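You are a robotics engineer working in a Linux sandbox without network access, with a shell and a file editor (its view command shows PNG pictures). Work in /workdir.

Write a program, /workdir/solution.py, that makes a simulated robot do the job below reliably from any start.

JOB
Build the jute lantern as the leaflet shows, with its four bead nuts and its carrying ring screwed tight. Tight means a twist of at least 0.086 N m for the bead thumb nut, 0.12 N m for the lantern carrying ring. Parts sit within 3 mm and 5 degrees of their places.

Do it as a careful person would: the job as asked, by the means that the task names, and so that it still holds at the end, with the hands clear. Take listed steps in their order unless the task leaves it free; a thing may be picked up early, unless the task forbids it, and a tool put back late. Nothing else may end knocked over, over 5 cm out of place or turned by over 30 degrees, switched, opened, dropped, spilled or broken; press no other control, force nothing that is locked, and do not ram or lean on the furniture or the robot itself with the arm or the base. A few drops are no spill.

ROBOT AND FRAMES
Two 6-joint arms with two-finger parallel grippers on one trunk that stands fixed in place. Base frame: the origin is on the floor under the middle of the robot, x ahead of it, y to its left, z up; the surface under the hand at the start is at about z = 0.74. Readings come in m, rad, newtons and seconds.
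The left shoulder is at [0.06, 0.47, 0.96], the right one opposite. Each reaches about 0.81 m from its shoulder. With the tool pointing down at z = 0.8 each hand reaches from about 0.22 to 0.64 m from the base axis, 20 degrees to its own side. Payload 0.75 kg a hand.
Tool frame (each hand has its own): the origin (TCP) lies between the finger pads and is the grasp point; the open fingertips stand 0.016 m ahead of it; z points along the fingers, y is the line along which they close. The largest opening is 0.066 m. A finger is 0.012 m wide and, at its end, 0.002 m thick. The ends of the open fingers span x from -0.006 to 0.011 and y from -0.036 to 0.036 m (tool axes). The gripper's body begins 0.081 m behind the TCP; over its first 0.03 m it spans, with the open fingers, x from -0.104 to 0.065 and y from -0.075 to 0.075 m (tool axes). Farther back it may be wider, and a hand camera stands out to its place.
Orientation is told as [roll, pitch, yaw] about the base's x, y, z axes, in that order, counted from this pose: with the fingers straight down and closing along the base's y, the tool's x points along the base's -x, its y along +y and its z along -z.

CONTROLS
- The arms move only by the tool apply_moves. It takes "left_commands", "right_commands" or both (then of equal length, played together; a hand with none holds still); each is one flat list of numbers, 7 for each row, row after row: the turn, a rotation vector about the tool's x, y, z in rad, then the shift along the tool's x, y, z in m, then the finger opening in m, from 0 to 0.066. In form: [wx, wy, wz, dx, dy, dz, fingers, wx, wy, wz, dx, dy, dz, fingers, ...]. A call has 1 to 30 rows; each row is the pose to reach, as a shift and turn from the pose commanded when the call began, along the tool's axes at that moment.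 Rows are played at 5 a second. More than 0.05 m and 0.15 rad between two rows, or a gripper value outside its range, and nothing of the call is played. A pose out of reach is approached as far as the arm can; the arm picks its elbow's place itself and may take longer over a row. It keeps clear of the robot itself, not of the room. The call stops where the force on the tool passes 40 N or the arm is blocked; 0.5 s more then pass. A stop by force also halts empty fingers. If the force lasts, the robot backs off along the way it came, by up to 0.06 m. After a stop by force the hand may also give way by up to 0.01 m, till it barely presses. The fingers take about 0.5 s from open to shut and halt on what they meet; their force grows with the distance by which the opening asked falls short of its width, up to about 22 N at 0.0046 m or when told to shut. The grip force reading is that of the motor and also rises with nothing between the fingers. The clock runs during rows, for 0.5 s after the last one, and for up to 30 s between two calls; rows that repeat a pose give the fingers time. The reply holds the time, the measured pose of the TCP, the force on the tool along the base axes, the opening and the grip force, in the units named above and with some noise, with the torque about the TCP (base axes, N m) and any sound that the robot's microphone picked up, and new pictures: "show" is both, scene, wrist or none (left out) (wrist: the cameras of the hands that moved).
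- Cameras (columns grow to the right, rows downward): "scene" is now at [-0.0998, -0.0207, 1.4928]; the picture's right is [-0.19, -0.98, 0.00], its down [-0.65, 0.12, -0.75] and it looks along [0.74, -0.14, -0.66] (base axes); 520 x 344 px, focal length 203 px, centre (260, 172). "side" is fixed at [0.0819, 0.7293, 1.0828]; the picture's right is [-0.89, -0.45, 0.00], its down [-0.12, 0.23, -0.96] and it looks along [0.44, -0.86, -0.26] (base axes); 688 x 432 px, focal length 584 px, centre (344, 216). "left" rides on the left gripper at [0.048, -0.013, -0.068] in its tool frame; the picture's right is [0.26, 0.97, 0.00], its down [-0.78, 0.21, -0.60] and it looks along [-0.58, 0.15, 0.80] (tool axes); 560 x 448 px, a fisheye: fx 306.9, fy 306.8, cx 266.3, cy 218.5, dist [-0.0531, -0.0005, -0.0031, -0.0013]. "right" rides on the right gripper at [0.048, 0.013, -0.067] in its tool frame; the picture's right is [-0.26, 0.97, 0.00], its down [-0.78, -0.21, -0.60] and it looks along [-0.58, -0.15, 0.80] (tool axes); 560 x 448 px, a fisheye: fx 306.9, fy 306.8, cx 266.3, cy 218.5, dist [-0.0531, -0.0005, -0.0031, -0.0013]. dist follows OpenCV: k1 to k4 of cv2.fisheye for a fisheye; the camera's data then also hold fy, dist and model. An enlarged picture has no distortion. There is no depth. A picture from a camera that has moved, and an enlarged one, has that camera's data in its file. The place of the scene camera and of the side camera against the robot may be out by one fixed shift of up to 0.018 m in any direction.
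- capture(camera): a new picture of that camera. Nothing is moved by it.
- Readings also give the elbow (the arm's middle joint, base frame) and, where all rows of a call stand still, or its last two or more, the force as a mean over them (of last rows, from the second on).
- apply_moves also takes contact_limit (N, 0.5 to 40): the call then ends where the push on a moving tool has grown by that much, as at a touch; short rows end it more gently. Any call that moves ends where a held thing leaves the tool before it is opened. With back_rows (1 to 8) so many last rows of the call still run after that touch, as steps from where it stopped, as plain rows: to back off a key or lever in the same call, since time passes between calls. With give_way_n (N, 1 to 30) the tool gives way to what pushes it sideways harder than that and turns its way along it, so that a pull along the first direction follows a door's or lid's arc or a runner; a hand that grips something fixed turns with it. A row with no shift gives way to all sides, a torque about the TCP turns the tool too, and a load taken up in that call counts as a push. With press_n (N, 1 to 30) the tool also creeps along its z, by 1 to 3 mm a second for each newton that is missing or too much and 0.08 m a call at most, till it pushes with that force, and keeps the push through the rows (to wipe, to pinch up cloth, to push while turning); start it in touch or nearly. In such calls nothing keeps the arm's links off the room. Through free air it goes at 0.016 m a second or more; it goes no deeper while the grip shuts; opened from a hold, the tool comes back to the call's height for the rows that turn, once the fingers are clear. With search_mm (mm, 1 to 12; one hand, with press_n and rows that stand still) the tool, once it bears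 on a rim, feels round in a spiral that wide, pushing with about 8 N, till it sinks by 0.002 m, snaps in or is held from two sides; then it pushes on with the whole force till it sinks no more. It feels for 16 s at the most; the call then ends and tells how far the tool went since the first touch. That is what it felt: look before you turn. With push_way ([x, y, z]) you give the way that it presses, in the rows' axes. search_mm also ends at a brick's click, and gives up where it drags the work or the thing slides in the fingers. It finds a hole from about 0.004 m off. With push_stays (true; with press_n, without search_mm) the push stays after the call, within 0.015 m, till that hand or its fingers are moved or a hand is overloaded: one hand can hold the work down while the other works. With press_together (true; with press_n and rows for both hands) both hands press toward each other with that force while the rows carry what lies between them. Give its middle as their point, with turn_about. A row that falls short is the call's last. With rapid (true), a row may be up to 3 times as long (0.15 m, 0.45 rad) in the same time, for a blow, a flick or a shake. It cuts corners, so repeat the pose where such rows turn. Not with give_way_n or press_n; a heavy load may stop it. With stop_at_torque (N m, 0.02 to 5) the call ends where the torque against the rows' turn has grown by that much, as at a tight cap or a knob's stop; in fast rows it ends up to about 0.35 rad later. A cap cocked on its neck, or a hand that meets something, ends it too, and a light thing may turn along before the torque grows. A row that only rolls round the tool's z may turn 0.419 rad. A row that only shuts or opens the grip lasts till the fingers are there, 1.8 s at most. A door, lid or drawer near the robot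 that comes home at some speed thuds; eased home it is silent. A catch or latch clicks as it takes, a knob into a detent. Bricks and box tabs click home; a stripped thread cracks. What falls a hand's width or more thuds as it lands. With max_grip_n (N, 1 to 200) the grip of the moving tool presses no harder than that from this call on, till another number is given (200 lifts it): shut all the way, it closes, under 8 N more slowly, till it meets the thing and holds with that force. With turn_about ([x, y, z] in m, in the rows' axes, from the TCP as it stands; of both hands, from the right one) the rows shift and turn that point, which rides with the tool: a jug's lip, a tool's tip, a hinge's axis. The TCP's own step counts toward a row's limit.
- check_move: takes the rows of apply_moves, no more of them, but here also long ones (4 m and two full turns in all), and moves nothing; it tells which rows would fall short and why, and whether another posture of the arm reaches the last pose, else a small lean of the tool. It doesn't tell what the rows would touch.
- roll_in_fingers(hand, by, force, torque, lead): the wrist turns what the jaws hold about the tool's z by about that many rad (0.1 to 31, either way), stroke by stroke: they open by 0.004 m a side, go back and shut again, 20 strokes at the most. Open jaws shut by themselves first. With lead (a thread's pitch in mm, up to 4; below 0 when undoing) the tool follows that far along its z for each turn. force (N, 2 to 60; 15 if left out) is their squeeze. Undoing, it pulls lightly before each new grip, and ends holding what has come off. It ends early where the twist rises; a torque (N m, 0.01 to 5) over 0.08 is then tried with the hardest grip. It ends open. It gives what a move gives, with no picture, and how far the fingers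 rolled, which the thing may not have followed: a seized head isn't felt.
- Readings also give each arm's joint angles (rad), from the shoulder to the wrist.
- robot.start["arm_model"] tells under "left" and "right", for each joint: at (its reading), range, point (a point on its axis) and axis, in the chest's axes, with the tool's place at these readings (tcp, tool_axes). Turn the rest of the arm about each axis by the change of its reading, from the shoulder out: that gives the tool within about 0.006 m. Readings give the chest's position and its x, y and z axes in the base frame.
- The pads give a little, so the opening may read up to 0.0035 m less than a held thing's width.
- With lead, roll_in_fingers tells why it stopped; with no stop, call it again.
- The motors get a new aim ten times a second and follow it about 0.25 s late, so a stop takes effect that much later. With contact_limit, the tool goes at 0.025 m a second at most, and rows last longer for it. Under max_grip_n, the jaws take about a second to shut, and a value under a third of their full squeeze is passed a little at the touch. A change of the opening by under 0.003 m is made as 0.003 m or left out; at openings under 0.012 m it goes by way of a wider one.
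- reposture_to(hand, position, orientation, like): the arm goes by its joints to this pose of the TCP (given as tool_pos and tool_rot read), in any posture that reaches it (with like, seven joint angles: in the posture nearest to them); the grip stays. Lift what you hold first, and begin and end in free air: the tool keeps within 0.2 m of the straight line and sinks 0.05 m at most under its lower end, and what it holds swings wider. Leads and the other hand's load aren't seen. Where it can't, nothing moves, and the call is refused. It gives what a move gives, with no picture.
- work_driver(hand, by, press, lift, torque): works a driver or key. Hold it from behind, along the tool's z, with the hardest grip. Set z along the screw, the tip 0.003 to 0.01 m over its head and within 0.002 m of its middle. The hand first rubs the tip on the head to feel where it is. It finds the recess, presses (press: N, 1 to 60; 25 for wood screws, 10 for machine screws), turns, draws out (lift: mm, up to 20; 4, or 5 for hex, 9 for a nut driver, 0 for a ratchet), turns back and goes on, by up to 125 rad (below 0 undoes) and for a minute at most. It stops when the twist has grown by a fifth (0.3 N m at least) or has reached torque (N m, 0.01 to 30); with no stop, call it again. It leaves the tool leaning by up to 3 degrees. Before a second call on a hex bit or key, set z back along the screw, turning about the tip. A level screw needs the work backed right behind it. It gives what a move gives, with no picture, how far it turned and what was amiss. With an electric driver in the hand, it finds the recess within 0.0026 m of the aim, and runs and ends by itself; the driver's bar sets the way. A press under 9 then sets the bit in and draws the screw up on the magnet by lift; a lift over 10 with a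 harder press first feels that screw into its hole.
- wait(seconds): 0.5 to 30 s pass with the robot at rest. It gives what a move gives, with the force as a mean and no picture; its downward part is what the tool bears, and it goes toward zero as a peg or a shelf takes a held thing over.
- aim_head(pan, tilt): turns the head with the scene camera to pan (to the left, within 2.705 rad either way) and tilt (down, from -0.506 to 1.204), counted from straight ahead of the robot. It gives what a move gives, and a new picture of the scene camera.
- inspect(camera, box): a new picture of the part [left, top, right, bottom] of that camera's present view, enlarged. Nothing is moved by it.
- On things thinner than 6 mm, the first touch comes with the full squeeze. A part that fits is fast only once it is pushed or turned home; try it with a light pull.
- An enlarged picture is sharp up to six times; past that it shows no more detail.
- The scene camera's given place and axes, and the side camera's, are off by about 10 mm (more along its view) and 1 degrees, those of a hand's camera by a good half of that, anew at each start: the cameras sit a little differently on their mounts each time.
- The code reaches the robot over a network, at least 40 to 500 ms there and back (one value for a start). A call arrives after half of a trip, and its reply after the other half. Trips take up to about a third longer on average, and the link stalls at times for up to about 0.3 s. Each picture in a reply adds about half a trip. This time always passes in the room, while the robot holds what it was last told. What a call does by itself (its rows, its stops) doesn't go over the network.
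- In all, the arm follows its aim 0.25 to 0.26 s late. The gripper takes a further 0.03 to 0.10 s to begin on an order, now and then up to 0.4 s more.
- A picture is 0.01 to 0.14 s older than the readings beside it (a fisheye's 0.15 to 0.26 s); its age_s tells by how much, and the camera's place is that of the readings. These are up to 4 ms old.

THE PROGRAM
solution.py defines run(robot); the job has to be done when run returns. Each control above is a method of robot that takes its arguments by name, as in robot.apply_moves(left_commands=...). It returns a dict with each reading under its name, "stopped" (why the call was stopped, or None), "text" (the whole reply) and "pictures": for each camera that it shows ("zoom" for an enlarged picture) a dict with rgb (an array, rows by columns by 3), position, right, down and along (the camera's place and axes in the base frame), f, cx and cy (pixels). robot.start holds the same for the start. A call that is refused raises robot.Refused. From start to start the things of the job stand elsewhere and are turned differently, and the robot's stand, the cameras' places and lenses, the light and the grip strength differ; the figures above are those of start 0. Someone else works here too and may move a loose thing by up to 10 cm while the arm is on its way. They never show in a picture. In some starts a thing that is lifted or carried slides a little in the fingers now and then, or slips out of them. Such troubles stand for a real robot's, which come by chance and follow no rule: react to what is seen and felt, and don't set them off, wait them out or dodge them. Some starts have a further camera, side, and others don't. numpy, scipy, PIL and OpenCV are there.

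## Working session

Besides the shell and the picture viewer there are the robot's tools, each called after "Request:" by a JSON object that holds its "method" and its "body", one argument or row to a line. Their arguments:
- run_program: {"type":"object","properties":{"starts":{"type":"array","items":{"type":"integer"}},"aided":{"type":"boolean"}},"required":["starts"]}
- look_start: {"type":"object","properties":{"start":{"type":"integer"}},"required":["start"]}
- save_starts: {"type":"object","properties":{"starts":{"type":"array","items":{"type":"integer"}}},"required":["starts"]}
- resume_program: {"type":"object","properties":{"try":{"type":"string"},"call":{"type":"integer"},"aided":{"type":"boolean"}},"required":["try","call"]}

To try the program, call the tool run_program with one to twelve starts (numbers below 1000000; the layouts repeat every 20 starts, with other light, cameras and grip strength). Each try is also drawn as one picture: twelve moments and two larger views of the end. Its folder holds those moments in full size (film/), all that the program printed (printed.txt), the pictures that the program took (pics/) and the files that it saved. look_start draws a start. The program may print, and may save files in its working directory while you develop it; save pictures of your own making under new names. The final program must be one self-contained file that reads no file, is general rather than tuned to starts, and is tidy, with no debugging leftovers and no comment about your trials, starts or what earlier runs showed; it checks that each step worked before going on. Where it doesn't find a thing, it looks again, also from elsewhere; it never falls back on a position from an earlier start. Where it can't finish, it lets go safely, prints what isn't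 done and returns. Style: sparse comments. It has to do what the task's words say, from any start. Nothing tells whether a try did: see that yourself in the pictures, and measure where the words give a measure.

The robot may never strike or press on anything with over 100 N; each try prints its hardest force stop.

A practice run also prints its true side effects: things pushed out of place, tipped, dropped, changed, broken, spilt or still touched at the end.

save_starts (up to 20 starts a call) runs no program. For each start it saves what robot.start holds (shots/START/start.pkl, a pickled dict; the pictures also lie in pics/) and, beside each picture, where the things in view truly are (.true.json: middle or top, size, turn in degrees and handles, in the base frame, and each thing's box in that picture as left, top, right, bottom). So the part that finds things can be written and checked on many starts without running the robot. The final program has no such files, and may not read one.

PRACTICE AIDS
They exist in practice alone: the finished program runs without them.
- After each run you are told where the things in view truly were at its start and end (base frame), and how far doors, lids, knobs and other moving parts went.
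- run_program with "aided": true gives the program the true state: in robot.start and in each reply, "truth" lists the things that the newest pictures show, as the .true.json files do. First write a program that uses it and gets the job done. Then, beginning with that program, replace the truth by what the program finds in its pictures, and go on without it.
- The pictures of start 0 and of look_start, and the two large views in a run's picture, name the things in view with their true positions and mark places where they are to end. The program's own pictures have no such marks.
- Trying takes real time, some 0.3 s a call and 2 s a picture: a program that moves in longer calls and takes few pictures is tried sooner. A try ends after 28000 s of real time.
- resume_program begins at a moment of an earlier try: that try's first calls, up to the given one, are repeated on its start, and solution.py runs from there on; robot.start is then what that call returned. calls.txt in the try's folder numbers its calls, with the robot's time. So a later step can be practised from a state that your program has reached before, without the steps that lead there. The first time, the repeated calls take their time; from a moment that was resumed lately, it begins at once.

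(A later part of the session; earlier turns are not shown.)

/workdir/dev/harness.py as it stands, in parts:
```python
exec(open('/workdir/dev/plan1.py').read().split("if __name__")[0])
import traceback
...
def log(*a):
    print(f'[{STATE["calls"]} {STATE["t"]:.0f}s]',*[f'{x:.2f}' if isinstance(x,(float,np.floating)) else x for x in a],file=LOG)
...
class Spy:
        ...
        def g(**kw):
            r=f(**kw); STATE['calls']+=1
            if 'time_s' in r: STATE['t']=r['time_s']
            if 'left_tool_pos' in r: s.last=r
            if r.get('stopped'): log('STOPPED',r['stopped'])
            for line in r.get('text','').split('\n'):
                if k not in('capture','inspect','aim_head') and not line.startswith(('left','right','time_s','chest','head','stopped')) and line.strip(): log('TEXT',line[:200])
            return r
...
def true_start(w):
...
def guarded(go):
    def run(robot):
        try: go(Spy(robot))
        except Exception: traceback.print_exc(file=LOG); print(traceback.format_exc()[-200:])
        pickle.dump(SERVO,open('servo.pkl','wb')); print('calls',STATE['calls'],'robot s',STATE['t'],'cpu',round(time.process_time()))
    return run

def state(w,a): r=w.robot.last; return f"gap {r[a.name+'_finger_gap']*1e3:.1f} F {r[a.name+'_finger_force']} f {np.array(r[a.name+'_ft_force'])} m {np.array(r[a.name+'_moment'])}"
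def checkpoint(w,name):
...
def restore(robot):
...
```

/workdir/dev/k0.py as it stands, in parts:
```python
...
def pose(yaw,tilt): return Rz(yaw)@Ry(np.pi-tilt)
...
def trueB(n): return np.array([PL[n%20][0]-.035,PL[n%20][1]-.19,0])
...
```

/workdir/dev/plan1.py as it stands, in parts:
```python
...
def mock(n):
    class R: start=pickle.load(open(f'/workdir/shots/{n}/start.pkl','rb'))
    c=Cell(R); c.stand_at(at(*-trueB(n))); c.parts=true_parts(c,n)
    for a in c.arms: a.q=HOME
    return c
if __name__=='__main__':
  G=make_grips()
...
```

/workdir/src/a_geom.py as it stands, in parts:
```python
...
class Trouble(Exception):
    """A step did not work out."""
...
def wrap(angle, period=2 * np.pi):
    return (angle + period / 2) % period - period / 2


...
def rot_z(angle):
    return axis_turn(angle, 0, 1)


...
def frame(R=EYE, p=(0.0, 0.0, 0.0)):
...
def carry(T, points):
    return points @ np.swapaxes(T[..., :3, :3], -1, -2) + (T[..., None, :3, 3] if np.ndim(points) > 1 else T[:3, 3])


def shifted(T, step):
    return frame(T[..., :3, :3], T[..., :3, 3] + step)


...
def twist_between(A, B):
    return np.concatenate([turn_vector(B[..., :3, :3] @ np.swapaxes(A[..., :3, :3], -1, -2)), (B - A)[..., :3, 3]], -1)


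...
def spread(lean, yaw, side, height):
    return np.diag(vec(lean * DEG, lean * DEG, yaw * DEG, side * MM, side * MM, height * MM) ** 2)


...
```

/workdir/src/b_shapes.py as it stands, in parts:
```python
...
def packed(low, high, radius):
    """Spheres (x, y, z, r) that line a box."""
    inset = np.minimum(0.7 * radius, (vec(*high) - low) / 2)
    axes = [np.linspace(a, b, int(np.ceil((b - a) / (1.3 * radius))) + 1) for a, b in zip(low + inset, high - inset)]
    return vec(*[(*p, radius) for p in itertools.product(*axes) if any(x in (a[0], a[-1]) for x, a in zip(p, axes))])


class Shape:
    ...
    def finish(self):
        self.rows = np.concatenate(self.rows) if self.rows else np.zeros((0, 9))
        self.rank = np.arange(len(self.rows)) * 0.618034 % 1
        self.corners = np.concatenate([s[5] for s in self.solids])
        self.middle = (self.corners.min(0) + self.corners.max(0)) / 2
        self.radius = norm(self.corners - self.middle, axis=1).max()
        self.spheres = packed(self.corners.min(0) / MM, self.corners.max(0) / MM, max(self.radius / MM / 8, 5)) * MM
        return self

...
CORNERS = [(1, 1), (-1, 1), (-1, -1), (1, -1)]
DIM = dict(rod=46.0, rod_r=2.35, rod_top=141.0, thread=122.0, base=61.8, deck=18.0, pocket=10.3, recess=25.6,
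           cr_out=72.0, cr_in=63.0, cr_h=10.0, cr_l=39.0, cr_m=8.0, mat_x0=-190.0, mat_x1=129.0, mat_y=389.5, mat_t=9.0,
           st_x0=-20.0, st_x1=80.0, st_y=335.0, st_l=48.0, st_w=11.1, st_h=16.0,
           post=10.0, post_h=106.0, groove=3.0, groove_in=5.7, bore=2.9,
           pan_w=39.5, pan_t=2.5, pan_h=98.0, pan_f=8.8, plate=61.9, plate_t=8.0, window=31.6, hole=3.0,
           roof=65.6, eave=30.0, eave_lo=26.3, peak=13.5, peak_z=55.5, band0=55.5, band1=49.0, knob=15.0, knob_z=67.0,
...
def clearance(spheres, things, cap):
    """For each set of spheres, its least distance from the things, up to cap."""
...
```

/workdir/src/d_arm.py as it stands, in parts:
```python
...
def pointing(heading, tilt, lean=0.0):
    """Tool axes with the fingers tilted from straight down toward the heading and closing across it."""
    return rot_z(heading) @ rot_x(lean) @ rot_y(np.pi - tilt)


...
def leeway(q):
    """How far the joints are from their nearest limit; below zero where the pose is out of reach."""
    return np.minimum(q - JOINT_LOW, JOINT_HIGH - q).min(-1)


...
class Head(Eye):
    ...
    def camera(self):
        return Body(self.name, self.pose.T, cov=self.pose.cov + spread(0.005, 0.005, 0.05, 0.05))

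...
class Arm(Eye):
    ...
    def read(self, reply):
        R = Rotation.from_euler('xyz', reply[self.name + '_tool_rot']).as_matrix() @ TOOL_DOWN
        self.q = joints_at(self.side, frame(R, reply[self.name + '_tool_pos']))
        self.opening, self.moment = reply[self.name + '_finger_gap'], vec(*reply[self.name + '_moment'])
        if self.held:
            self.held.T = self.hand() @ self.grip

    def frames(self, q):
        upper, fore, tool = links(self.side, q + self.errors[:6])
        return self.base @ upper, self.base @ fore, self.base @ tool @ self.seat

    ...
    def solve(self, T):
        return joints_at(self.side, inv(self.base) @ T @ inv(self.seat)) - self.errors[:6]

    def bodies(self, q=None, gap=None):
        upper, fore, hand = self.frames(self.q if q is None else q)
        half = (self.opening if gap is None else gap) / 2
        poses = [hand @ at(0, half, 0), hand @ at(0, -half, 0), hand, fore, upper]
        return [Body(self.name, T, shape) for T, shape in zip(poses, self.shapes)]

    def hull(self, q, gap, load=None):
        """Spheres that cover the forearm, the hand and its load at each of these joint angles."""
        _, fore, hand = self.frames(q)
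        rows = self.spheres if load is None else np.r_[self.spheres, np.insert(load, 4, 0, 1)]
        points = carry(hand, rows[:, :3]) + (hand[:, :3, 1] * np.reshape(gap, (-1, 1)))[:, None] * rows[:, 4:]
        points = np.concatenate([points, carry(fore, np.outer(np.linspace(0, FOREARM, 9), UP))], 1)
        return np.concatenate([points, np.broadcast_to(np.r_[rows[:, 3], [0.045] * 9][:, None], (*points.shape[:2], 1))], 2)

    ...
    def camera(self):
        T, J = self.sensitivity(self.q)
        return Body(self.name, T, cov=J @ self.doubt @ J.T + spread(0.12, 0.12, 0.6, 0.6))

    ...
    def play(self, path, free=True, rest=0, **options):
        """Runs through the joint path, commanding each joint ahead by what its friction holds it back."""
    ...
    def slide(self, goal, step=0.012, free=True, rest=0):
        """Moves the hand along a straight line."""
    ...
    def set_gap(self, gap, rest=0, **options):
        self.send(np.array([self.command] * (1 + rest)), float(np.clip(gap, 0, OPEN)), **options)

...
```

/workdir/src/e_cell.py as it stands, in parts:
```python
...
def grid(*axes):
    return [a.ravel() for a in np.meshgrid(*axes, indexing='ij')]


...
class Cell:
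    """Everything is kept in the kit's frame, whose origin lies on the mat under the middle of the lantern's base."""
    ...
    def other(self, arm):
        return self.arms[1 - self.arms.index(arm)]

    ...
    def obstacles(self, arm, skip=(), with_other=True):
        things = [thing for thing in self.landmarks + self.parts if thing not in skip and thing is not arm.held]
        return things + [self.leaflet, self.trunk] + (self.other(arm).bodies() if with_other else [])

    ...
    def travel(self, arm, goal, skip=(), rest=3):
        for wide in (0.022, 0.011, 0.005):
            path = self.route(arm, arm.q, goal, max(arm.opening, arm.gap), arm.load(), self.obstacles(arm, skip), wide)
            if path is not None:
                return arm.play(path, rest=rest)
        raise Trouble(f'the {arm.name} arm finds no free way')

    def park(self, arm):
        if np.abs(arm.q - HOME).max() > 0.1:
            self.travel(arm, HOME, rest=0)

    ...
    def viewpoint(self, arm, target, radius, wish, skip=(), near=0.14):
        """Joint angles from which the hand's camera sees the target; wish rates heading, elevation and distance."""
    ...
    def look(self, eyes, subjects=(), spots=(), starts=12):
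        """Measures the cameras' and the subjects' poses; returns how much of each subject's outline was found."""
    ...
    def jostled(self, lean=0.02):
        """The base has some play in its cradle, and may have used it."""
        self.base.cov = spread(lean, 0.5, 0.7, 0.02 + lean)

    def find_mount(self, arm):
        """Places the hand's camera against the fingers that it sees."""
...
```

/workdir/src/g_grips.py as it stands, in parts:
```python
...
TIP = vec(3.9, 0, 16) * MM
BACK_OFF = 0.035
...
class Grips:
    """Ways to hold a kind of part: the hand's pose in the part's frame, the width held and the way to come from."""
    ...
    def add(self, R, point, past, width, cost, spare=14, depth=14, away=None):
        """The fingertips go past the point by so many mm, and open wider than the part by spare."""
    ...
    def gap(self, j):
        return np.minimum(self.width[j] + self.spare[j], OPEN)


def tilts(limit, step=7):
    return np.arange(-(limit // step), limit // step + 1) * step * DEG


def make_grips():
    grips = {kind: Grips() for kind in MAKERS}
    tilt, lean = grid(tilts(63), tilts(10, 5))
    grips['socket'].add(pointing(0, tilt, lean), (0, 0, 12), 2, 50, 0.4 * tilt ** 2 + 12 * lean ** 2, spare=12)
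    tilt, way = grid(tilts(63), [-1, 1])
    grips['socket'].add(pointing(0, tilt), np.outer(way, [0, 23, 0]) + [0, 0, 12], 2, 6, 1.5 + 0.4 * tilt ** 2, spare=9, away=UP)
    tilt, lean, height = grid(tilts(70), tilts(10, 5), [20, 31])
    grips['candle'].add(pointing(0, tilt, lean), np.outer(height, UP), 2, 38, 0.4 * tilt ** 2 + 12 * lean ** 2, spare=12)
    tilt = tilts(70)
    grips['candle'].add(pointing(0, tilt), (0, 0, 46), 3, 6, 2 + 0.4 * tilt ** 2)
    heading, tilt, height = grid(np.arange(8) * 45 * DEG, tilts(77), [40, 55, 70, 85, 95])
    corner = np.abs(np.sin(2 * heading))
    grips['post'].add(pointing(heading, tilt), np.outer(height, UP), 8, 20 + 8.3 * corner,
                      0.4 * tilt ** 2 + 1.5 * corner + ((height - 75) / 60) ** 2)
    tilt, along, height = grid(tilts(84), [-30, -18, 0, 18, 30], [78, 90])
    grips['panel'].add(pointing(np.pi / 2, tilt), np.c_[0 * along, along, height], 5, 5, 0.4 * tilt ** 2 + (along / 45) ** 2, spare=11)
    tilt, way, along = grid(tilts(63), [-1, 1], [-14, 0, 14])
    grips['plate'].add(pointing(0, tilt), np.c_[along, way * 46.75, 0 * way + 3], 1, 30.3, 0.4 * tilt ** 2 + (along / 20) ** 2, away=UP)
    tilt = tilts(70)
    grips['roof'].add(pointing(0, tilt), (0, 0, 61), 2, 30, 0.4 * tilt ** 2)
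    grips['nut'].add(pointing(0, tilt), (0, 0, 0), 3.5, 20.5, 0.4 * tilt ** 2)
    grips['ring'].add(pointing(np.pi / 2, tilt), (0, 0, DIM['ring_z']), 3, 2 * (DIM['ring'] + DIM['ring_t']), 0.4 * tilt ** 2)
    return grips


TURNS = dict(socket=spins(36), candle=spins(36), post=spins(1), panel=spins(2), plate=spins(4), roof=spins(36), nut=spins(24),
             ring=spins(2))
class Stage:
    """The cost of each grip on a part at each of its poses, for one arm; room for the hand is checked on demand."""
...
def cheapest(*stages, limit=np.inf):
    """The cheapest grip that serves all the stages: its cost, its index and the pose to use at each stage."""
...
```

View /workdir/runs/003_start0/pics/017_zoom.png

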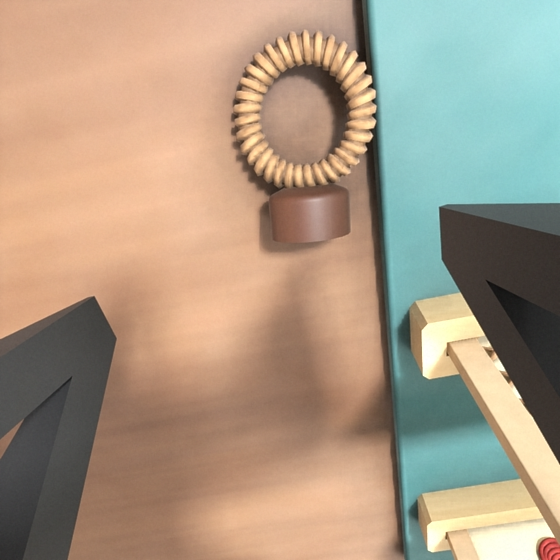

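```bash
cd /workdir && cat > src/h_hands.py <<'E'

# ---------------------------------------------------------------- basic skills

class Place:
    """Where a part belongs: pose() tells it, and the part can catch at the mouths, given as heights over it."""

    def __init__(self, name, pose, mouths, guides=(), slack=1.3):
        self.name, self.pose, self.guides = name, pose, list(guides)
        self.mouths, self.slack = [mouth * MM for mouth in mouths], slack * MM


class Worker(Cell):
    def __init__(self, robot):
        super().__init__(robot)
        self.grips = make_grips()

    def tune(self, arm):
        """Learns the arm's errors from a few looks at the base."""
        target, good = vec(-0.02, -0.03 * arm.side, 0.03), 0
        for n, (heading, rise) in enumerate([(35, 50), (5, 30), (85, 35), (45, 70), (50, 22), (20, 45), (70, 55), (30, 35)]):
            def wish(h, r, far):
                return 4 * wrap(h - heading * DEG * arm.side) ** 2 + 6 * (r - rise * DEG) ** 2 + 4 * far

            q = self.viewpoint(arm, target, 0.05, wish, self.landmarks, near=0.33 if n == 0 else 0.2)
            if q is None:
                continue
            arm.gap = (0.05, 0.016, OPEN, 0.03)[n % 4]
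            self.travel(arm, q)
            self.look([arm], spots=[(target, 0.1)])
            good += self.quality > 0.4
            if n < 3 or np.trace(arm.mount.cov[3:, 3:]) > (2 * MM) ** 2:
                self.find_mount(arm)
            if good == 5:
                return
        if good < 3:
            raise Trouble(f'the {arm.name} hand camera does not make out the base')

    def adjust(self, arm, goal, point, tolerance, tries=5):
        """Trims the hand until the point that it carries (given where it is to be) is within tolerance across."""
        local = carry(inv(goal), point)
        for _ in range(tries):
            hand = arm.hand()
            miss, askew = point - carry(hand, local), norm(twist_between(hand, goal)[:3])
            if norm(miss[:2]) < tolerance and abs(miss[2]) < tolerance + MM and askew < 0.8 * DEG:
                return True
            arm.slide(goal if askew > 0.5 * DEG else shifted(hand, miss))
        return False

    def spot(self, part):
        return carry(part.T, part.shape.middle), 1.15 * part.shape.radius + 4 * MM

    def check_hold(self, arm, eyes, spots, also=()):
        """Measures how the held part sits; between flat pads it can slide two ways and pivot."""
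        part, hand = arm.held, arm.hand()
        x, y, z = hand[:3, :3].T
        ways = vec([*y, *np.cross(y, part.p - carry(hand, TIP))], [0, 0, 0, *x], [0, 0, 0, *z]).T * [2.5 * DEG, 2.5 * MM, 2.5 * MM]
        for wide in (1, 16):
            part.cov = wide * (ways @ ways.T + spread(0.8, 0.8, 0.6, 0.6))
            for body in also:
                body.cov = spread(0.2, 1, 0.4, 0.3)
            (share, count), *_ = self.look(eyes, [part, *also], spots, starts=16 * int(np.sqrt(wide)))
            if share > 0.5:
                return
        if share < 0.3 and count > 8:
            raise Trouble(f'the {part.name} is not in the {arm.name} hand as it should be')

    def reach(self, arm, part, grips, j):
        """Brings the open fingers round the part."""
        away = part.T[:3, :3] @ grips.away[j]
        arm.gap = float(grips.gap(j))
        self.travel(arm, arm.solve(shifted(part.T @ grips.T[j], away * BACK_OFF)))
        part.cov = spread(1, 3, 2.5, 1.2)
        (share, count), = self.look([arm], [part], [self.spot(part)])
        if share < 0.3 or count < 10:
            raise Trouble(f'the {part.name} is not where it was')
        T = part.T @ grips.T[j]
        near = shifted(T, away * grips.depth[j])
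        arm.slide(near)
        self.adjust(arm, near, carry(near, TIP), 1.0 * MM, 3)
        arm.slide(T, 0.005, free=False)
        self.adjust(arm, T, carry(T, TIP), 1.2 * MM, 2)

    def pick(self, arm, part, j, turn_by, rise):
        grips, giver = self.grips[part.name], self.other(arm)
        part.T = part.T @ turn_by
        if giver.held is part:
            giver.take(part)
        self.reach(arm, part, grips, j)
        arm.set_gap(0, rest=1)
        note('grip', part.name, arm.opening / MM, grips.width[j] / MM, twist_between(part.T @ grips.T[j], arm.hand()) / U)
        if abs(arm.opening + MM - grips.width[j]) > 3 * MM:
            raise Trouble(f'the grip missed the {part.name}')
        arm.take(part)
        arm.grip[1, 3] = inv(grips.T[j])[1, 3]
        arm.choice = j
        if giver.held is part:
            self.let_go(giver)
        else:
            arm.slide(shifted(arm.hand(), UP * rise), 0.006, rest=3)
        part.cov = spread(2.5, 2.5, 1.5, 1.5)
        self.look([arm], [part], [self.spot(part)])

    def let_go(self, arm):
        grips, j, hand = self.grips[arm.held.name], arm.choice, arm.hand()
        arm.play([arm.q], free=False)
        arm.held = None
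        arm.set_gap(grips.width[j] + 0.5 * grips.spare[j])
        arm.slide(shifted(hand, hand[:3, :3] @ (grips.away[j] @ grips.T[j, :3, :3]) * BACK_OFF), 0.008, rest=3)

    def watch(self, arm, point, radius, skip):
        """Brings the idle hand's camera to see the point across the working hand's line of sight."""
        helper, way = self.other(arm), point - arm.camera().p

        def wish(heading, rise, far):
            return 1.2 * np.cos(heading - np.arctan2(way[1], way[0])) ** 2 + 4 * far + 1.5 * (rise - 0.55) ** 2

        q = self.viewpoint(helper, point, radius, wish, skip, near=0.19)
        if q is None:
            return [arm, self.head]
        self.travel(helper, q)
        return [arm, helper, self.head]

    def bring(self, arm, T, tolerance):
        return self.adjust(arm, T @ inv(arm.grip), T[:3, 3], tolerance)

    def lower(self, arm, T, step=0.003):
        arm.slide(T @ inv(arm.grip), step, free=False, rest=2)

    def insert(self, arm, place, turn_by):
        """Lowers the held part to its place in short steps, pecking at each mouth and wherever else it catches."""
        part, first = arm.held, place.mouths[0]
        radius = max(0.03, 1.1 * norm(part.shape.corners[:, :2], axis=1).max())

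        def over(height, misses=0):
            aside = 0.45 * MM * np.sqrt(misses // 2) * vec(np.cos(2.4 * misses), np.sin(2.4 * misses), 0)
            return shifted(place.pose() @ turn_by @ at(0, 0, 0, 0.4 * MM / part.shape.width * (0, 1, -1)[misses % 3]), aside + UP * height)

        if norm((part.p - over(0)[:3, 3])[:2]) > 8 * MM:
            self.travel(arm, arm.solve(over(first + 0.014) @ inv(arm.grip)))
        eyes = self.watch(arm, over(first)[:3, 3], 0.7 * radius, [part, self.base, *place.guides])
        misses, due, guided = 0, np.inf, False
        for _ in range(50):
            spot = over(0)[:3, 3] + UP * np.clip(part.p[2] - over(0)[2, 3] - 5 * MM, 0, first)
            self.check_hold(arm, [arm] if guided else eyes, [] if guided else [(spot, radius)], () if guided else place.guides)
            height = part.p[2] - over(0)[2, 3]
            note('insert', part.name, 'h', height / MM, 'due', due / MM, 'misses', misses, twist_between(over(height), part.T)[:5] / U[:5], arm.moment)
            if height < place.slack:
                return
            mouth = max([m for m in place.mouths if m < height + 2 * MM], default=0)
            if height > due:
                misses, mouth = misses + 1, max(mouth, height)
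                if misses > 14:
                    break
                self.jostled()
                arm.slide(over(mouth + 4 * MM) @ inv(arm.grip), 0.004)
            elif height < due < np.inf and not guided:
                misses = 0
            if height > mouth + 20 * MM or not mouth:
                aim = max(height - 26 * MM, mouth + 4 * MM if mouth else -3 * MM)
                due, guided = max(aim + 6 * MM, place.slack) if aim > 0 else place.slack, aim > mouth + 16 * MM
                self.lower(arm, over(aim))
            else:
                self.bring(arm, over(mouth + 2.5 * MM, misses), 0.5 * MM)
                due, guided = max(mouth - 2 * MM, place.slack), False
                self.lower(arm, over(max(mouth - 6 * MM, -3 * MM), misses))
        raise Trouble(f'the {part.name} does not go in')

    def set_down(self, arm, T):
        part = arm.held
        self.travel(arm, arm.solve(shifted(T, UP * 0.018) @ inv(arm.grip)))
        self.check_hold(arm, [arm, self.head], [self.spot(part)])
        self.bring(arm, shifted(T, UP * 0.005), 2 * MM)
        self.lower(arm, shifted(T, -UP * 0.003))
        self.let_go(arm)
        part.T, part.cov = T, spread(1, 3, 2.5, 0.5)
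        self.look([arm], [part], [self.spot(part)])

    def arc(self, arm, part):
        """The best sweep of the hand round the upright part: its cost, the grip and the headings, falling."""
        grips, things = self.grips['turn ' + part.name], self.obstacles(arm, [part], False)
        headings = np.arange(180, -540, -6) * DEG
        best = (np.inf, None, None)
        for j, T in enumerate(grips.T):
            poses = frame(rot_z(headings[:60]), part.p) @ T
            q = arm.solve(poses)
            fine = (leeway(q) > 0.04) & (np.abs(q - np.roll(q, 1, 0)).max(1) < 0.25)
            fine &= leeway(arm.solve(shifted(poses, -poses[:, :3, 2] * BACK_OFF))) > 0
            if fine.any():
                fine[fine] = clearance(arm.hull(q[fine], grips.gap(j)), things, 0.01) > 2 * MM
            edges = np.flatnonzero(np.diff(np.r_[0, fine, fine, 0].astype(int))).reshape(-1, 2)
            for start, end in edges:
                spare = max(end - start - 37, 0) // 2
                if end - start > 6:
                    best = min(best, (grips.cost[j] + 20 / (end - start - 2 * spare - 1), j, headings[start + spare:end - spare]), key=lambda x: x[0])
        return best
E
python3 - <<'E'
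def sub(f,a,b,n=1):
    s=open(f).read(); assert s.count(a)>=1,(f,a); open(f,'w').write(s.replace(a,b) if n==0 else s.replace(a,b,n))
sub('/workdir/src/b_shapes.py','''        self.spheres = packed(''','''        self.width = np.abs(self.corners[:, :2]).max()
        self.spheres = packed(''')
sub('/workdir/src/g_grips.py','''    grips['nut'].add(pointing(0, tilt), (0, 0, 0), 3.5, 20.5, 0.4 * tilt ** 2)
''','''    grips['nut'].add(pointing(0, tilt), (0, 0, 0), 3.5, 20.5, 0.4 * tilt ** 2)
    grips['nut'].add(pointing(0, tilt), (0, 0, 0), 1.0, 20.5, 1 + 0.4 * tilt ** 2, spare=9)
    tilt = tilts(70, 10)
    grips['turn nut'] = Grips().add(pointing(0, tilt), (0, 0, 0.5), 3.5, 20.5, 0.5 * tilt ** 2, spare=9)
''')
sub('/workdir/src/g_grips.py','''    tilt, way, along = grid(tilts(63), [-1, 1], [-14, 0, 14])''','''    tilt, way, height = grid(vec(49, 63, 77, 91) * DEG, [-1, 1], [45, 62])
    grips['panel'].add(pointing(np.pi / 2, way * tilt), np.c_[0 * way, -30 * way, height], 5, 5, 0.6 + 0.4 * tilt ** 2, spare=11)
    tilt, way, along = grid(tilts(63), [-1, 1], [-14, 0, 14])''')
E
cat > src/j_job.py <<'E'

# ---------------------------------------------------------------- the job

LIFT = 0.03
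SEATS = dict(socket=12.0, candle=3.5, post=12.0, panel=18.0, plate=118.0, nut=133.5, roof=0.0)


class Builder(Worker):
    def stages(self, arm, part, poses, rise, spare=1.0, more=()):
        return Stage(arm, self.grips[part.name], poses, rise, self.obstacles(arm, [part], False) + list(more), spare)

    def plan(self, part, place):
        """The cheapest way to the place: straight, by way of the mat, or from hand to hand. Returns cost and action."""
        turns = TURNS[part.name]
        picks = {arm: self.stages(arm, part, part.T @ turns, LIFT) for arm in self.arms}
        puts = {arm: self.stages(arm, part, place.pose() @ turns, place.mouths[0] + 0.014, 0.5) for arm in self.arms}
        best = (np.inf, None)
        for arm in self.arms:
            cost, j, k = cheapest(picks[arm], puts[arm], limit=best[0])
            if j is not None:
                best = (cost, ('straight', arm, j, turns[k[0]], turns[k[1]]))
        least = min(cheapest(stage)[0] for stage in picks.values()), min(cheapest(stage)[0] for stage in puts.values())
        if sum(least) + 1.2 < best[0]:
            relay = self.plan_handover if part.name in ('panel', 'plate') else self.plan_stopover
            best = relay(part, picks, puts, best)
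        return best

    def plan_stopover(self, part, picks, puts, best):
        turns = TURNS[part.name]
        x, y = grid(np.arange(-0.16, 0.11, 0.03), np.arange(-0.27, 0.28, 0.03))
        things = [thing for thing in self.landmarks[1:] + self.parts if thing is not part] + [self.leaflet]
        room = clearance(np.c_[x, y, 0 * x + 0.008, 0 * x + part.shape.width][:, None], things, 0.06)
        far = np.max([norm(np.c_[x, y] - arm.frames(HOME)[0][:2, 3], axis=1) for arm in self.arms], 0)
        order = np.argsort(np.where((room > 0.02) & (x - part.shape.width > DIM['mat_x0'] * MM), far - 2 * room, np.inf))
        for n in order[:8]:
            for yaw in np.arange(8 if len(turns) == 1 else 1) * np.pi / 4:
                T = at(x[n], y[n], -part.shape.corners[:, 2].min(), yaw)
                firsts, seconds = [], []
                for arm in self.arms:
                    stop = self.stages(arm, part, T @ turns, LIFT)
                    firsts.append((*cheapest(picks[arm], stop, limit=best[0] - 1.2), arm))
                    seconds.append(cheapest(stop, puts[arm], limit=best[0] - 1.2)[0])
                cost, j, k, arm = min(firsts, key=lambda first: first[0])
                if cost + min(seconds) + 1.2 < best[0]:
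                    best = (cost + min(seconds) + 1.2, ('stopover', arm, j, turns[k[0]], T @ turns[k[1]]))
        return best

    def plan_handover(self, part, picks, puts, best):
        turns, grips = TURNS[part.name], self.grips[part.name]
        for giver in self.arms:
            taker = self.other(giver)
            if cheapest(picks[giver])[0] + cheapest(puts[taker])[0] + 1.2 >= best[0]:
                continue
            for ahead, yaw in itertools.product((0.3, 0.37), vec(0, 25, -25, 50, -50) * DEG):
                T = at(*carry(self.trunk.T, vec(ahead, 0, 0))[:2], 0.2, yaw)
                take = self.stages(taker, part, T @ turns, 0)
                for _ in range(6):
                    second, j2, k2 = cheapest(take, puts[taker], limit=best[0] - 1.2)
                    if j2 is None:
                        break
                    hands = [body for q in take.q[:2, k2[0], j2] for body in taker.bodies(q, grips.gap(j2))]
                    first, j, k = cheapest(picks[giver], self.stages(giver, part, T @ turns, 0, more=hands), limit=best[0] - 1.2 - second)
                    if j is not None:
                        best = (first + second + 1.2, ('handover', giver, j, turns[k[0]], T @ turns[k[1]],
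                                                       j2, inv(turns[k[1]]) @ turns[k2[0]], turns[k2[1]]))
                        break
                    take.cost[k2[0], norm(grips.T[:, :3, 3] - grips.T[j2, :3, 3], axis=1) < 0.008] = np.inf
        return best

    def fetch(self, part, place):
        """Gets the part into a hand that can put it in its place; returns that arm and the turn to give it there."""
        for _ in range(3):
            cost, action = self.plan(part, place)
            if action is None:
                break
            way, arm, j, turn_by, then, *more = action
            note('PLAN', part.name, way, arm.name, cost, 'w', self.grips[part.name].width[j] / MM)
            self.park(self.other(arm))
            self.pick(arm, part, j, turn_by, LIFT)
            if way == 'straight':
                return arm, then
            if way == 'stopover':
                self.set_down(arm, then)
            else:
                self.travel(arm, arm.solve(then @ inv(arm.grip)))
                self.check_hold(arm, [arm], [self.spot(part)])
                self.pick(self.other(arm), part, more[0], more[1], 0)
                self.park(arm)
                return self.other(arm), more[2]
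        raise Trouble(f'no hand can bring the {part.name} to its place')

    def put(self, part, place):
        arm, turn_by = self.fetch(part, place)
        self.insert(arm, place, turn_by)
        self.jostled()
        self.let_go(arm)
        part.cov = spread(1, 1.5, 1, 2)
        self.look([arm, self.other(arm), self.head], [part], [self.spot(part)])
        self.built.append(part)
        note('PLACED', part.name, twist_between(place.pose() @ turn_by, part.T) / U)

    def on_base(self, x, y, z, yaw=0.0):
        return lambda: self.base.T @ at(x * MM, y * MM, z * MM, yaw)

    def places(self):
        rod = DIM['rod']
        return dict(socket=Place('socket', self.on_base(0, 0, SEATS['socket']), [6]),
                    candle=Place('candle', self.on_base(0, 0, SEATS['socket'] + SEATS['candle']), [14.5]),
                    posts=[Place('post', self.on_base(i * rod, j * rod, SEATS['post'], np.pi + k * np.pi / 2), [129, 108, 6])
                           for k, (i, j) in enumerate(CORNERS)],
                    panels=[Place('panel', self.on_base(i * rod, j * rod, SEATS['panel'], abs(j) * np.pi / 2), [100])
                            for i, j in ((0, 1), (-1, 0), (0, -1), (1, 0))],
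                    plate=Place('plate', self.on_base(0, 0, SEATS['plate']), [23]),
                    nuts=[Place('nut', self.on_base(i * rod, j * rod, 139), [9.5], slack=1.5) for i, j in CORNERS],
                    roof=Place('roof', self.on_base(0, 0, SEATS['plate'] + SEATS['roof']), [8]))
E
cat > dev/plan2.py <<'E'
exec(open('/workdir/dev/plan1.py').read().split("if __name__")[0].replace('Cell(R)','Builder(R)'))
def sequence(c):
    P=lambda k:[p for p in c.parts if p.name==k]; L=c.places(); po=P('post'); pa=P('panel'); f=lambda l,s:[p for p in pa if p.label==l and p.p[1]*s>0][0]
    return [(P('socket')[0],L['socket']),(P('candle')[0],L['candle'])]+[(p,L['posts'][k]) for k,p in ((0,po[2]),(3,po[0]),(1,po[3]),(2,po[1]))]+[(f('rosette',-1),L['panels'][3]),(f('rosette',1),L['panels'][1]),(f('lattice',1),L['panels'][0]),(f('lattice',-1),L['panels'][2]),(P('plate')[0],L['plate'])]+list(zip(P('nut'),L['nuts']))+[(P('roof')[0],L['roof'])]
if __name__=='__main__':
  for n in map(int,sys.argv[1:]):
    c=mock(n); out=[]
    for p,L in sequence(c):
        t=time.time(); cost,a=c.plan(p,L); s=f'{p.name[:3]} '+('NONE' if a is None else f'{a[0][2]}{a[1].name[0].upper()}{cost:.1f}'.replace('r','',1))
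        p.T=L.pose()
        if p.name=='nut':
            p.T=shifted(p.T,-UP*.0055)
            for arm in c.arms:
                cost,j,h=c.arc(arm,p)
                if j is not None: s+=f" {arm.name[0]}{(h[0]-h[-1])/DEG:.0f}@{np.arccos(-c.grips['turn nut'].T[j,2,2])/DEG:.0f}"
        out.append(s+(f' ({time.time()-t:.0f}s)' if time.time()-t>2 else ''))
    print(n,trueB(n)[:2],' | '.join(out),flush=True)
E
time python3 dev/plan2.py 10 5 16 0 1
```

```text
10 [ 0.45 -0.2 ] soc oL2.0 (5s) | can R0.2 | pos R0.1 | pos R0.1 | pos R0.1 | pos R0.1 | pan R0.0 | pan R1.7 (5s) | pan nL2.0 (3s) | pan R0.0 | pla R0.2 | nut R0.6 r222@0 | nut R0.6 r216@0 l42@40 | nut R0.6 r222@0 | nut R0.6 r222@0 | roo R0.0
5 [ 0.51 -0.15] soc oL2.0 (3s) | can R0.3 | pos R0.6 | pos R0.1 | pos R1.0 | pos R0.1 | pan R0.2 | pan nL2.0 (4s) | pan nL2.1 (2s) | pan R0.0 | pla R0.7 | nut R3.3 r132@30 | nut R0.6 r216@0 l66@40 | nut R0.9 r222@0 | nut R0.6 r216@0 | roo R0.0
16 [ 0.55 -0.15] soc oL2.7 (2s) | can R0.2 | pos R1.9 | pos R0.3 | pos oL1.4 (7s) | pos R0.1 | pan R1.0 | pan nL2.0 (4s) | pan nL2.3 (3s) | pan R0.1 | pla nL1.9 (3s) | nut R0.8 r102@40 | nut R1.2 r162@10 | nut R0.6 r222@0 | nut R2.0 r138@30 (3s) | roo R0.1
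0 [ 0.51 -0.05] soc oL3.6 (3s) | can R0.6 (2s) | pos L1.5 | pos R0.3 | pos L0.2 | pos R0.1 | pan R0.7 | pan L0.5 | pan L0.6 | pan R0.1 | pla L0.3 | nut R1.0 r84@40 l78@40 | nut L1.0 r132@30 l126@30 | nut R0.6 r222@0 l72@40 | nut R1.1 r132@30 | roo R0.1
1 [ 0.55 -0.05] soc NONE | can R2.6 | pos oL4.8 (7s) | pos R1.8 | pos L0.6 | pos R0.2 | pan NONE | pan L1.6 | pan L1.8 | pan R0.3 | pla L0.5 | nut R2.9 r36@40 l36@40 | nut L1.0 r108@40 l96@30 | nut R0.8 r156@20 | nut R2.6 r102@40 (3s) | roo R0.2
real	1m29.182s
user	1m27.212s
sys	0m1.759s
```

```bash
cd /workdir && sed -i "1s/.*/exec(open('\/workdir\/dev\/plan2.py').read().split(\"\\\\nif __name__\")[0])/" dev/harness.py && head -2 dev/harness.py && cat > solution.py <<'E'
exec(open('/workdir/dev/harness.py').read())
def screw(w,part,place):
    cost,j,hs,arm=min([(*w.arc(a,part),a) for a in w.arms],key=lambda x:x[0]); g=w.grips['turn nut']
    log('ARC',arm.name,np.arccos(-g.T[j,2,2])/DEG,hs[0]/DEG,hs[-1]/DEG)
    w.park(w.other(arm))
    centre=lambda:np.r_[place.pose()[:2,3],part.p[2]]
    part.T=frame(rot_z(hs[0]),centre()); w.reach(arm,part,g,j)
    eyes=w.watch(arm,centre(),.02,[part,w.base])
    turned=0; forces=[6,10,15,200,200]; level=0; after=0
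    for n in range(70):
        G=8 if not after else forces[level]
        arm.set_gap(0,max_grip_n=G); z=part.p[2]; log('shut',G,state(w,arm))
        drop=.8*MM*(hs[0]-hs)/2/np.pi+.5*MM
        path=arm.solve(frame(rot_z(hs),centre()-np.outer(drop,UP))@g.T[j])
        near=z-w.base.p[2]<.1355
        for some in ([path[1:3],path[3:6],path[6:len(path)//2],path[len(path)//2:]] if near and len(path)>14 else [path[1:3],path[3:]] if near else [path[1:]]):
            try: arm.play(some,free=False)
            except Stopped as e: log('ST',e); break
            log('   turn',state(w,arm),'lag',(arm.command-arm.q)*1e3,'off',(carry(arm.hand()@inv(g.T[j]),vec(0,0,0))-centre())/MM)
        turned+=hs[0]-hs[-1]
        arm.play([arm.q],free=False); arm.set_gap(g.gap(j))
        back=arm.solve(frame(rot_z(hs[::-1]),centre()-UP*drop[-1]*(not near))@g.T[j]); arm.play(back[1:],rest=2)
        part.cov=spread(.3,1,.4,1); w.jostled(.1); w.look(eyes,[part],[(centre(),.03)])
        log('STROKE',n,'turned',turned/2/np.pi,'z',(part.p[2]-w.base.p[2])/MM,'G',G)
        T=frame(rot_z(hs[0]),centre())@g.T[j]; w.adjust(arm,T,centre(),.7*MM,3)
        if after: level+=1
        if level==len(forces): break
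        if turned>7.5*2*np.pi: after=1
    arm.set_gap(g.gap(j),max_grip_n=200); arm.slide(shifted(arm.hand(),-arm.hand()[:3,2]*BACK_OFF),.008)
def go(robot):
    w,name=restore(robot)
    if not w:
        w=Builder(robot); true_start(w)
        for a in w.arms: tune(w,a); w.park(a)
        w.order=[p for p,_ in sequence(w)]; name='0'; checkpoint(w,name)
    L=w.places(); L=[L['socket'],L['candle']]+[L['posts'][k] for k in(0,3,1,2)]+[L['panels'][k] for k in(3,1,0,2)]+[L['plate']]+L['nuts']+[L['roof']]
    po=dict(zip((0,3,1,2),w.order[2:6]))
    for n,ks in zip(range(6,10),((0,3),(1,2),(0,1),(2,3))): L[n].guides=[po[k] for k in ks]
    for n in range(int(name),len(L)):
        w.put(w.order[n],L[n])
        if L[n].name=='nut': screw(w,w.order[n],L[n])
        checkpoint(w,str(n+1))
run=guarded(go)
E
python3 -c "
import os; os.chdir('/tmp'); exec(open('/workdir/solution.py').read()); print('ok')"
```

```text
exec(open('/workdir/dev/plan2.py').read().split("\nif __name__")[0])
import traceback
ok
```

Request:
{"method": "run_program", "body": {
  "starts": [30,25,36,20,50]
}}

```text
start 30: the program ran to its end; ended at 681 s after 428 calls; force stops 0; side effects: none; picture: runs/011_start30/film.png
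truly, at the start (base frame, m): brass candle socket middle [0.304, 0.162, 0.758], turned 35.0 degrees; battery candle middle [0.495, -0.505, 0.777], turned 107.0 degrees; grooved lantern post middle [0.325, 0.005, 0.802], turned 90.0 degrees; grooved lantern post middle [0.325, -0.06, 0.802], turned 180.0 degrees; grooved lantern post middle [0.325, -0.33, 0.802], turned 90.0 degrees; grooved lantern post middle [0.325, -0.395, 0.802], turned 180.0 degrees; rosette panel middle [0.435, 0.14, 0.8], turned -90.0 degrees; rosette panel middle [0.535, -0.53, 0.8], turned -90.0 degrees; lattice panel middle [0.435, -0.53, 0.8], turned -90.0 degrees; lattice panel middle [0.535, 0.14, 0.8], turned -90.0 degrees; lantern top plate middle [0.49, -0.005, 0.761], turned -90.0 degrees; lantern roof middle [0.49, -0.385, 0.787], turned -90.0 degrees; bead thumb nut middle [0.282, -0.054, 0.756], turned 174.0 degrees; bead thumb nut middle [0.376, -0.35, 0.756], turned 25.0 degrees; bead thumb nut middle [0.383, -0.424, 0.756], turned 162.0 degrees; bead thumb nut middle [0.343, -0.447, 0.756], turned 36.0 degrees
truly, at the end (base frame, m): brass candle socket middle [0.456, -0.195, 0.77], turned 160.0 degrees; battery candle middle [0.457, -0.194, 0.793], turned 20.0 degrees; grooved lantern post middle [0.41, -0.148, 0.814], turned -90.0 degrees; grooved lantern post middle [0.501, -0.148, 0.814], turned 180.0 degrees; grooved lantern post middle [0.41, -0.241, 0.82], turned -10.0 degrees; grooved lantern post middle [0.502, -0.241, 0.814], turned 90.0 degrees; rosette panel middle [0.435, 0.14, 0.8], turned -90.0 degrees; rosette panel middle [0.535, -0.53, 0.8], turned -90.0 degrees; lattice panel middle [0.435, -0.53, 0.8], turned -90.0 degrees; lattice panel middle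 [0.535, 0.14, 0.8], turned -90.0 degrees; lantern top plate middle [0.49, -0.005, 0.761], turned -90.0 degrees; lantern roof middle [0.49, -0.385, 0.787], turned -90.0 degrees; bead thumb nut middle [0.282, -0.054, 0.756], turned 174.0 degrees; bead thumb nut middle [0.376, -0.35, 0.756], turned 25.0 degrees; bead thumb nut middle [0.383, -0.424, 0.756], turned 162.0 degrees; bead thumb nut middle [0.343, -0.447, 0.756], turned 36.0 degrees
se Stopped(f'the {self.name} arm was {reply["stopped"]}')
<run_path>.Stopped: the right arm was stopped in row 9 (right hand): the held thing left the tool; the commanded pose is now the measured one

calls 428 robot s 680.5 cpu 61

start 25: the program ran to its end; ended at 701 s after 459 calls; force stops 0; side effects: ln base tipped; ln post2 is still touched; picture: runs/011_start25/film.png
truly, at the start (base frame, m): brass candle socket middle [0.413, 0.119, 0.758], turned 77.0 degrees; battery candle middle [0.543, -0.468, 0.777], turned 28.0 degrees; grooved lantern post middle [0.375, 0.055, 0.802], turned 90.0 degrees; grooved lantern post middle [0.375, -0.01, 0.802], turned 180.0 degrees; grooved lantern post middle [0.375, -0.28, 0.802], turned 90.0 degrees; grooved lantern post middle [0.375, -0.345, 0.802], turned 180.0 degrees; rosette panel middle [0.485, 0.19, 0.8], turned -90.0 degrees; rosette panel middle [0.585, -0.48, 0.8], turned -90.0 degrees; lattice panel middle [0.485, -0.48, 0.8], turned -90.0 degrees; lattice panel middle [0.585, 0.19, 0.8], turned -90.0 degrees; lantern top plate middle [0.54, 0.045, 0.761], turned -90.0 degrees; lantern roof middle [0.517, -0.345, 0.787], turned 178.0 degrees; bead thumb nut middle [0.297, -0.189, 0.75], turned 93.0 degrees; bead thumb nut middle [0.336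, 0.062, 0.756], turned -29.0 degrees; bead thumb nut middle [0.316, -0.349, 0.756], turned 149.0 degrees; bead thumb nut middle [0.417, -0.29, 0.756], turned 39.0 degrees
truly, at the end (base frame, m): brass candle socket middle [0.518, -0.293, 0.758], turned -103.0 degrees; battery candle middle [0.519, -0.293, 0.781], turned 22.0 degrees; grooved lantern post middle [0.675, -0.378, 0.853], turned 1.0 degrees; grooved lantern post middle [0.672, -0.333, 0.763], turned -86.0 degrees; grooved lantern post middle [0.585, -0.419, 0.854], turned 180.0 degrees; grooved lantern post middle [0.581, -0.338, 0.763], turned 2.0 degrees; rosette panel middle [0.485, 0.19, 0.8], turned -90.0 degrees; rosette panel middle [0.586, -0.481, 0.8], turned -90.0 degrees; lattice panel middle [0.483, -0.481, 0.8], turned -90.0 degrees; lattice panel middle [0.585, 0.19, 0.8], turned -90.0 degrees; lantern top plate middle [0.54, 0.045, 0.761], turned -90.0 degrees; lantern roof middle [0.505, -0.378, 0.787], turned 161.0 degrees; bead thumb nut middle [0.297, -0.189, 0.75], turned 93.0 degrees; bead thumb nut middle [0.336, 0.062, 0.756], turned -29.0 degrees; bead thumb nut middle [0.316, -0.349, 0.756], turned 149.0 degrees; bead thumb nut middle [0.417, -0.29, 0.756], turned 39.0 degrees
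se Stopped(f'the {self.name} arm was {reply["stopped"]}')
<run_path>.Stopped: the right arm was stopped in row 6 (right hand): the held thing left the tool; the commanded pose is now the measured one

calls 459 robot s 701.2 cpu 73

start 36: the program ran to its end; ended at 564 s after 365 calls; force stops 0; side effects: none; picture: runs/011_start36/film.png
truly, at the start (base frame, m): brass candle socket middle [0.441, 0.238, 0.758], turned 126.0 degrees; battery candle middle [0.414, -0.401, 0.777], turned -46.0 degrees; grooved lantern post middle [0.425, 0.055, 0.802], turned 90.0 degrees; grooved lantern post middle [0.425, -0.01, 0.802], turned -180.0 degrees; grooved lantern post middle [0.425, -0.28, 0.802], turned 90.0 degrees; grooved lantern post middle [0.425, -0.345, 0.802], turned -180.0 degrees; rosette panel middle [0.535, 0.19, 0.8], turned -90.0 degrees; rosette panel middle [0.635, -0.48, 0.8], turned -90.0 degrees; lattice panel middle [0.535, -0.48, 0.8], turned -90.0 degrees; lattice panel middle [0.635, 0.19, 0.8], turned -90.0 degrees; lantern top plate middle [0.59, 0.045, 0.761], turned -90.0 degrees; lantern roof middle [0.556, -0.336, 0.787], turned -112.0 degrees; bead thumb nut middle [0.356, -0.032, 0.752], turned 101.0 degrees; bead thumb nut middle [0.47, 0.087, 0.756], turned -5.0 degrees; bead thumb nut middle [0.425, -0.102, 0.756], turned 169.0 degrees; bead thumb nut middle [0.384, 0.076, 0.756], turned -162.0 degrees
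truly, at the end (base frame, m): brass candle socket middle [0.555, -0.144, 0.77], turned -90.0 degrees; battery candle middle [0.555, -0.145, 0.793], turned 152.0 degrees; grooved lantern post middle [0.396, -0.017, 0.771], turned -1.0 degrees; grooved lantern post middle [0.601, -0.099, 0.814], turned 179.0 degrees; grooved lantern post middle [0.425, -0.28, 0.802], turned 90.0 degrees; grooved lantern post middle [0.6, -0.191, 0.814], turned 89.0 degrees; rosette panel middle [0.535, 0.19, 0.8], turned -90.0 degrees; rosette panel middle [0.635, -0.48, 0.8], turned -90.0 degrees; lattice panel middle [0.535, -0.48, 0.8], turned -90.0 degrees; lattice panel middle [0.635, 0.19, 0.8], turned -90.0 degrees; lantern top plate middle [0.59, 0.045, 0.761], turned -90.0 degrees; lantern roof middle [0.556, -0.336, 0.787], turned -112.0 degrees; bead thumb nut middle [0.356, -0.032, 0.752], turned 101.0 degrees; bead thumb nut middle [0.47, 0.087, 0.756], turned -5.0 degrees; bead thumb nut middle [0.425, -0.102, 0.756], turned 169.0 degrees; bead thumb nut middle [0.394, 0.006, 0.756], turned 179.0 degrees
, j)
    ~~~~~~~~~~^^^^^^^^^^^^^^^^^^^^^
  File "/workdir/src/h_hands.py", line 75, in reach
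    raise Trouble(f'the {part.name} is not where it was')
<run_path>.Trouble: the post is not where it was

calls 365 robot s 564.0 cpu 61

start 20: the program ran to its end; ended at 647 s after 420 calls; force stops 0; side effects: none; picture: runs/011_start20/film.png
truly, at the start (base frame, m): brass candle socket middle [0.438, 0.308, 0.758], turned 70.0 degrees; battery candle middle [0.337, -0.33, 0.777], turned -174.0 degrees; grooved lantern post middle [0.375, 0.155, 0.802], turned 90.0 degrees; grooved lantern post middle [0.375, 0.09, 0.802], turned 180.0 degrees; grooved lantern post middle [0.375, -0.18, 0.802], turned 90.0 degrees; grooved lantern post middle [0.375, -0.245, 0.802], turned 180.0 degrees; rosette panel middle [0.485, 0.29, 0.8], turned -90.0 degrees; rosette panel middle [0.585, -0.38, 0.8], turned -90.0 degrees; lattice panel middle [0.485, -0.38, 0.8], turned -90.0 degrees; lattice panel middle [0.585, 0.29, 0.8], turned -90.0 degrees; lantern top plate middle [0.54, 0.145, 0.761], turned -90.0 degrees; lantern roof middle [0.54, -0.235, 0.787], turned -90.0 degrees; bead thumb nut middle [0.337, -0.248, 0.756], turned 143.0 degrees; bead thumb nut middle [0.323, 0.111, 0.756], turned 65.0 degrees; bead thumb nut middle [0.307, -0.171, 0.752], turned 49.0 degrees; bead thumb nut middle [0.339, -0.104, 0.756], turned 103.0 degrees
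truly, at the end (base frame, m): brass candle socket middle [0.504, -0.046, 0.77], turned -41.0 degrees; battery candle middle [0.504, -0.045, 0.793], turned 122.0 degrees; grooved lantern post middle [0.458, 0.001, 0.814], turned -90.0 degrees; grooved lantern post middle [0.551, 0.0, 0.814], turned 179.0 degrees; grooved lantern post middle [0.458, -0.091, 0.814], turned -179.0 degrees; grooved lantern post middle [0.55, -0.091, 0.814], turned 90.0 degrees; rosette panel middle [0.485, 0.29, 0.8], turned -90.0 degrees; rosette panel middle [0.585, -0.38, 0.8], turned -90.0 degrees; lattice panel middle [0.485, -0.38, 0.8], turned -90.0 degrees; lattice panel middle [0.585, 0.29, 0.8], turned -90.0 degrees; lantern top plate middle [0.54, 0.145, 0.761], turned -90.0 degrees; lantern roof middle [0.54, -0.235, 0.787], turned -90.0 degrees; bead thumb nut middle [0.337, -0.248, 0.756], turned 143.0 degrees; bead thumb nut middle [0.323, 0.111, 0.756], turned 65.0 degrees; bead thumb nut middle [0.307, -0.171, 0.752], turned 48.0 degrees; bead thumb nut middle [0.339, -0.104, 0.756], turned 103.0 degrees
e Stopped(f'the {self.name} arm was {reply["stopped"]}')
<run_path>.Stopped: the right arm was stopped in row 13 (right hand): the held thing left the tool; the commanded pose is now the measured one

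calls 420 robot s 646.6 cpu 59

start 50: the program ran to its end; ended at 98 s after 54 calls; force stops 0; side effects: none; picture: runs/011_start50/film.png
truly, at the start (base frame, m): brass candle socket middle [0.304, 0.162, 0.758], turned 35.0 degrees; battery candle middle [0.495, -0.505, 0.777], turned 107.0 degrees; grooved lantern post middle [0.325, 0.005, 0.802], turned 90.0 degrees; grooved lantern post middle [0.325, -0.06, 0.802], turned 180.0 degrees; grooved lantern post middle [0.325, -0.33, 0.802], turned 90.0 degrees; grooved lantern post middle [0.325, -0.395, 0.802], turned 180.0 degrees; rosette panel middle [0.435, 0.14, 0.8], turned -90.0 degrees; rosette panel middle [0.535, -0.53, 0.8], turned -90.0 degrees; lattice panel middle [0.435, -0.53, 0.8], turned -90.0 degrees; lattice panel middle [0.535, 0.14, 0.8], turned -90.0 degrees; lantern top plate middle [0.49, -0.005, 0.761], turned -90.0 degrees; lantern roof middle [0.49, -0.385, 0.787], turned -90.0 degrees; bead thumb nut middle [0.282, -0.054, 0.756], turned 174.0 degrees; bead thumb nut middle [0.376, -0.35, 0.756], turned 25.0 degrees; bead thumb nut middle [0.383, -0.424, 0.756], turned 162.0 degrees; bead thumb nut middle [0.343, -0.447, 0.756], turned 36.0 degrees
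truly, at the end (base frame, m): brass candle socket middle [0.327, 0.11, 0.758], turned 33.0 degrees; battery candle middle [0.495, -0.505, 0.777], turned 107.0 degrees; grooved lantern post middle [0.325, 0.005, 0.802], turned 90.0 degrees; grooved lantern post middle [0.325, -0.06, 0.802], turned 180.0 degrees; grooved lantern post middle [0.325, -0.33, 0.802], turned 90.0 degrees; grooved lantern post middle [0.325, -0.395, 0.802], turned 180.0 degrees; rosette panel middle [0.435, 0.14, 0.8], turned -90.0 degrees; rosette panel middle [0.535, -0.53, 0.8], turned -90.0 degrees; lattice panel middle [0.435, -0.53, 0.8], turned -90.0 degrees; lattice panel middle [0.535, 0.14, 0.8], turned -90.0 degrees; lantern top plate middle [0.49, -0.005, 0.761], turned -90.0 degrees; lantern roof middle [0.49, -0.385, 0.787], turned -90.0 degrees; bead thumb nut middle [0.282, -0.054, 0.756], turned 174.0 degrees; bead thumb nut middle [0.376, -0.35, 0.756], turned 25.0 degrees; bead thumb nut middle [0.383, -0.424, 0.756], turned 162.0 degrees; bead thumb nut middle [0.343, -0.447, 0.756], turned 36.0 degrees
j)
    ~~~~~~~~~~^^^^^^^^^^^^^^^^^^^^^
  File "/workdir/src/h_hands.py", line 75, in reach
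    raise Trouble(f'the {part.name} is not where it was')
<run_path>.Trouble: the socket is not where it was

calls 54 robot s 96.9 cpu 11
```

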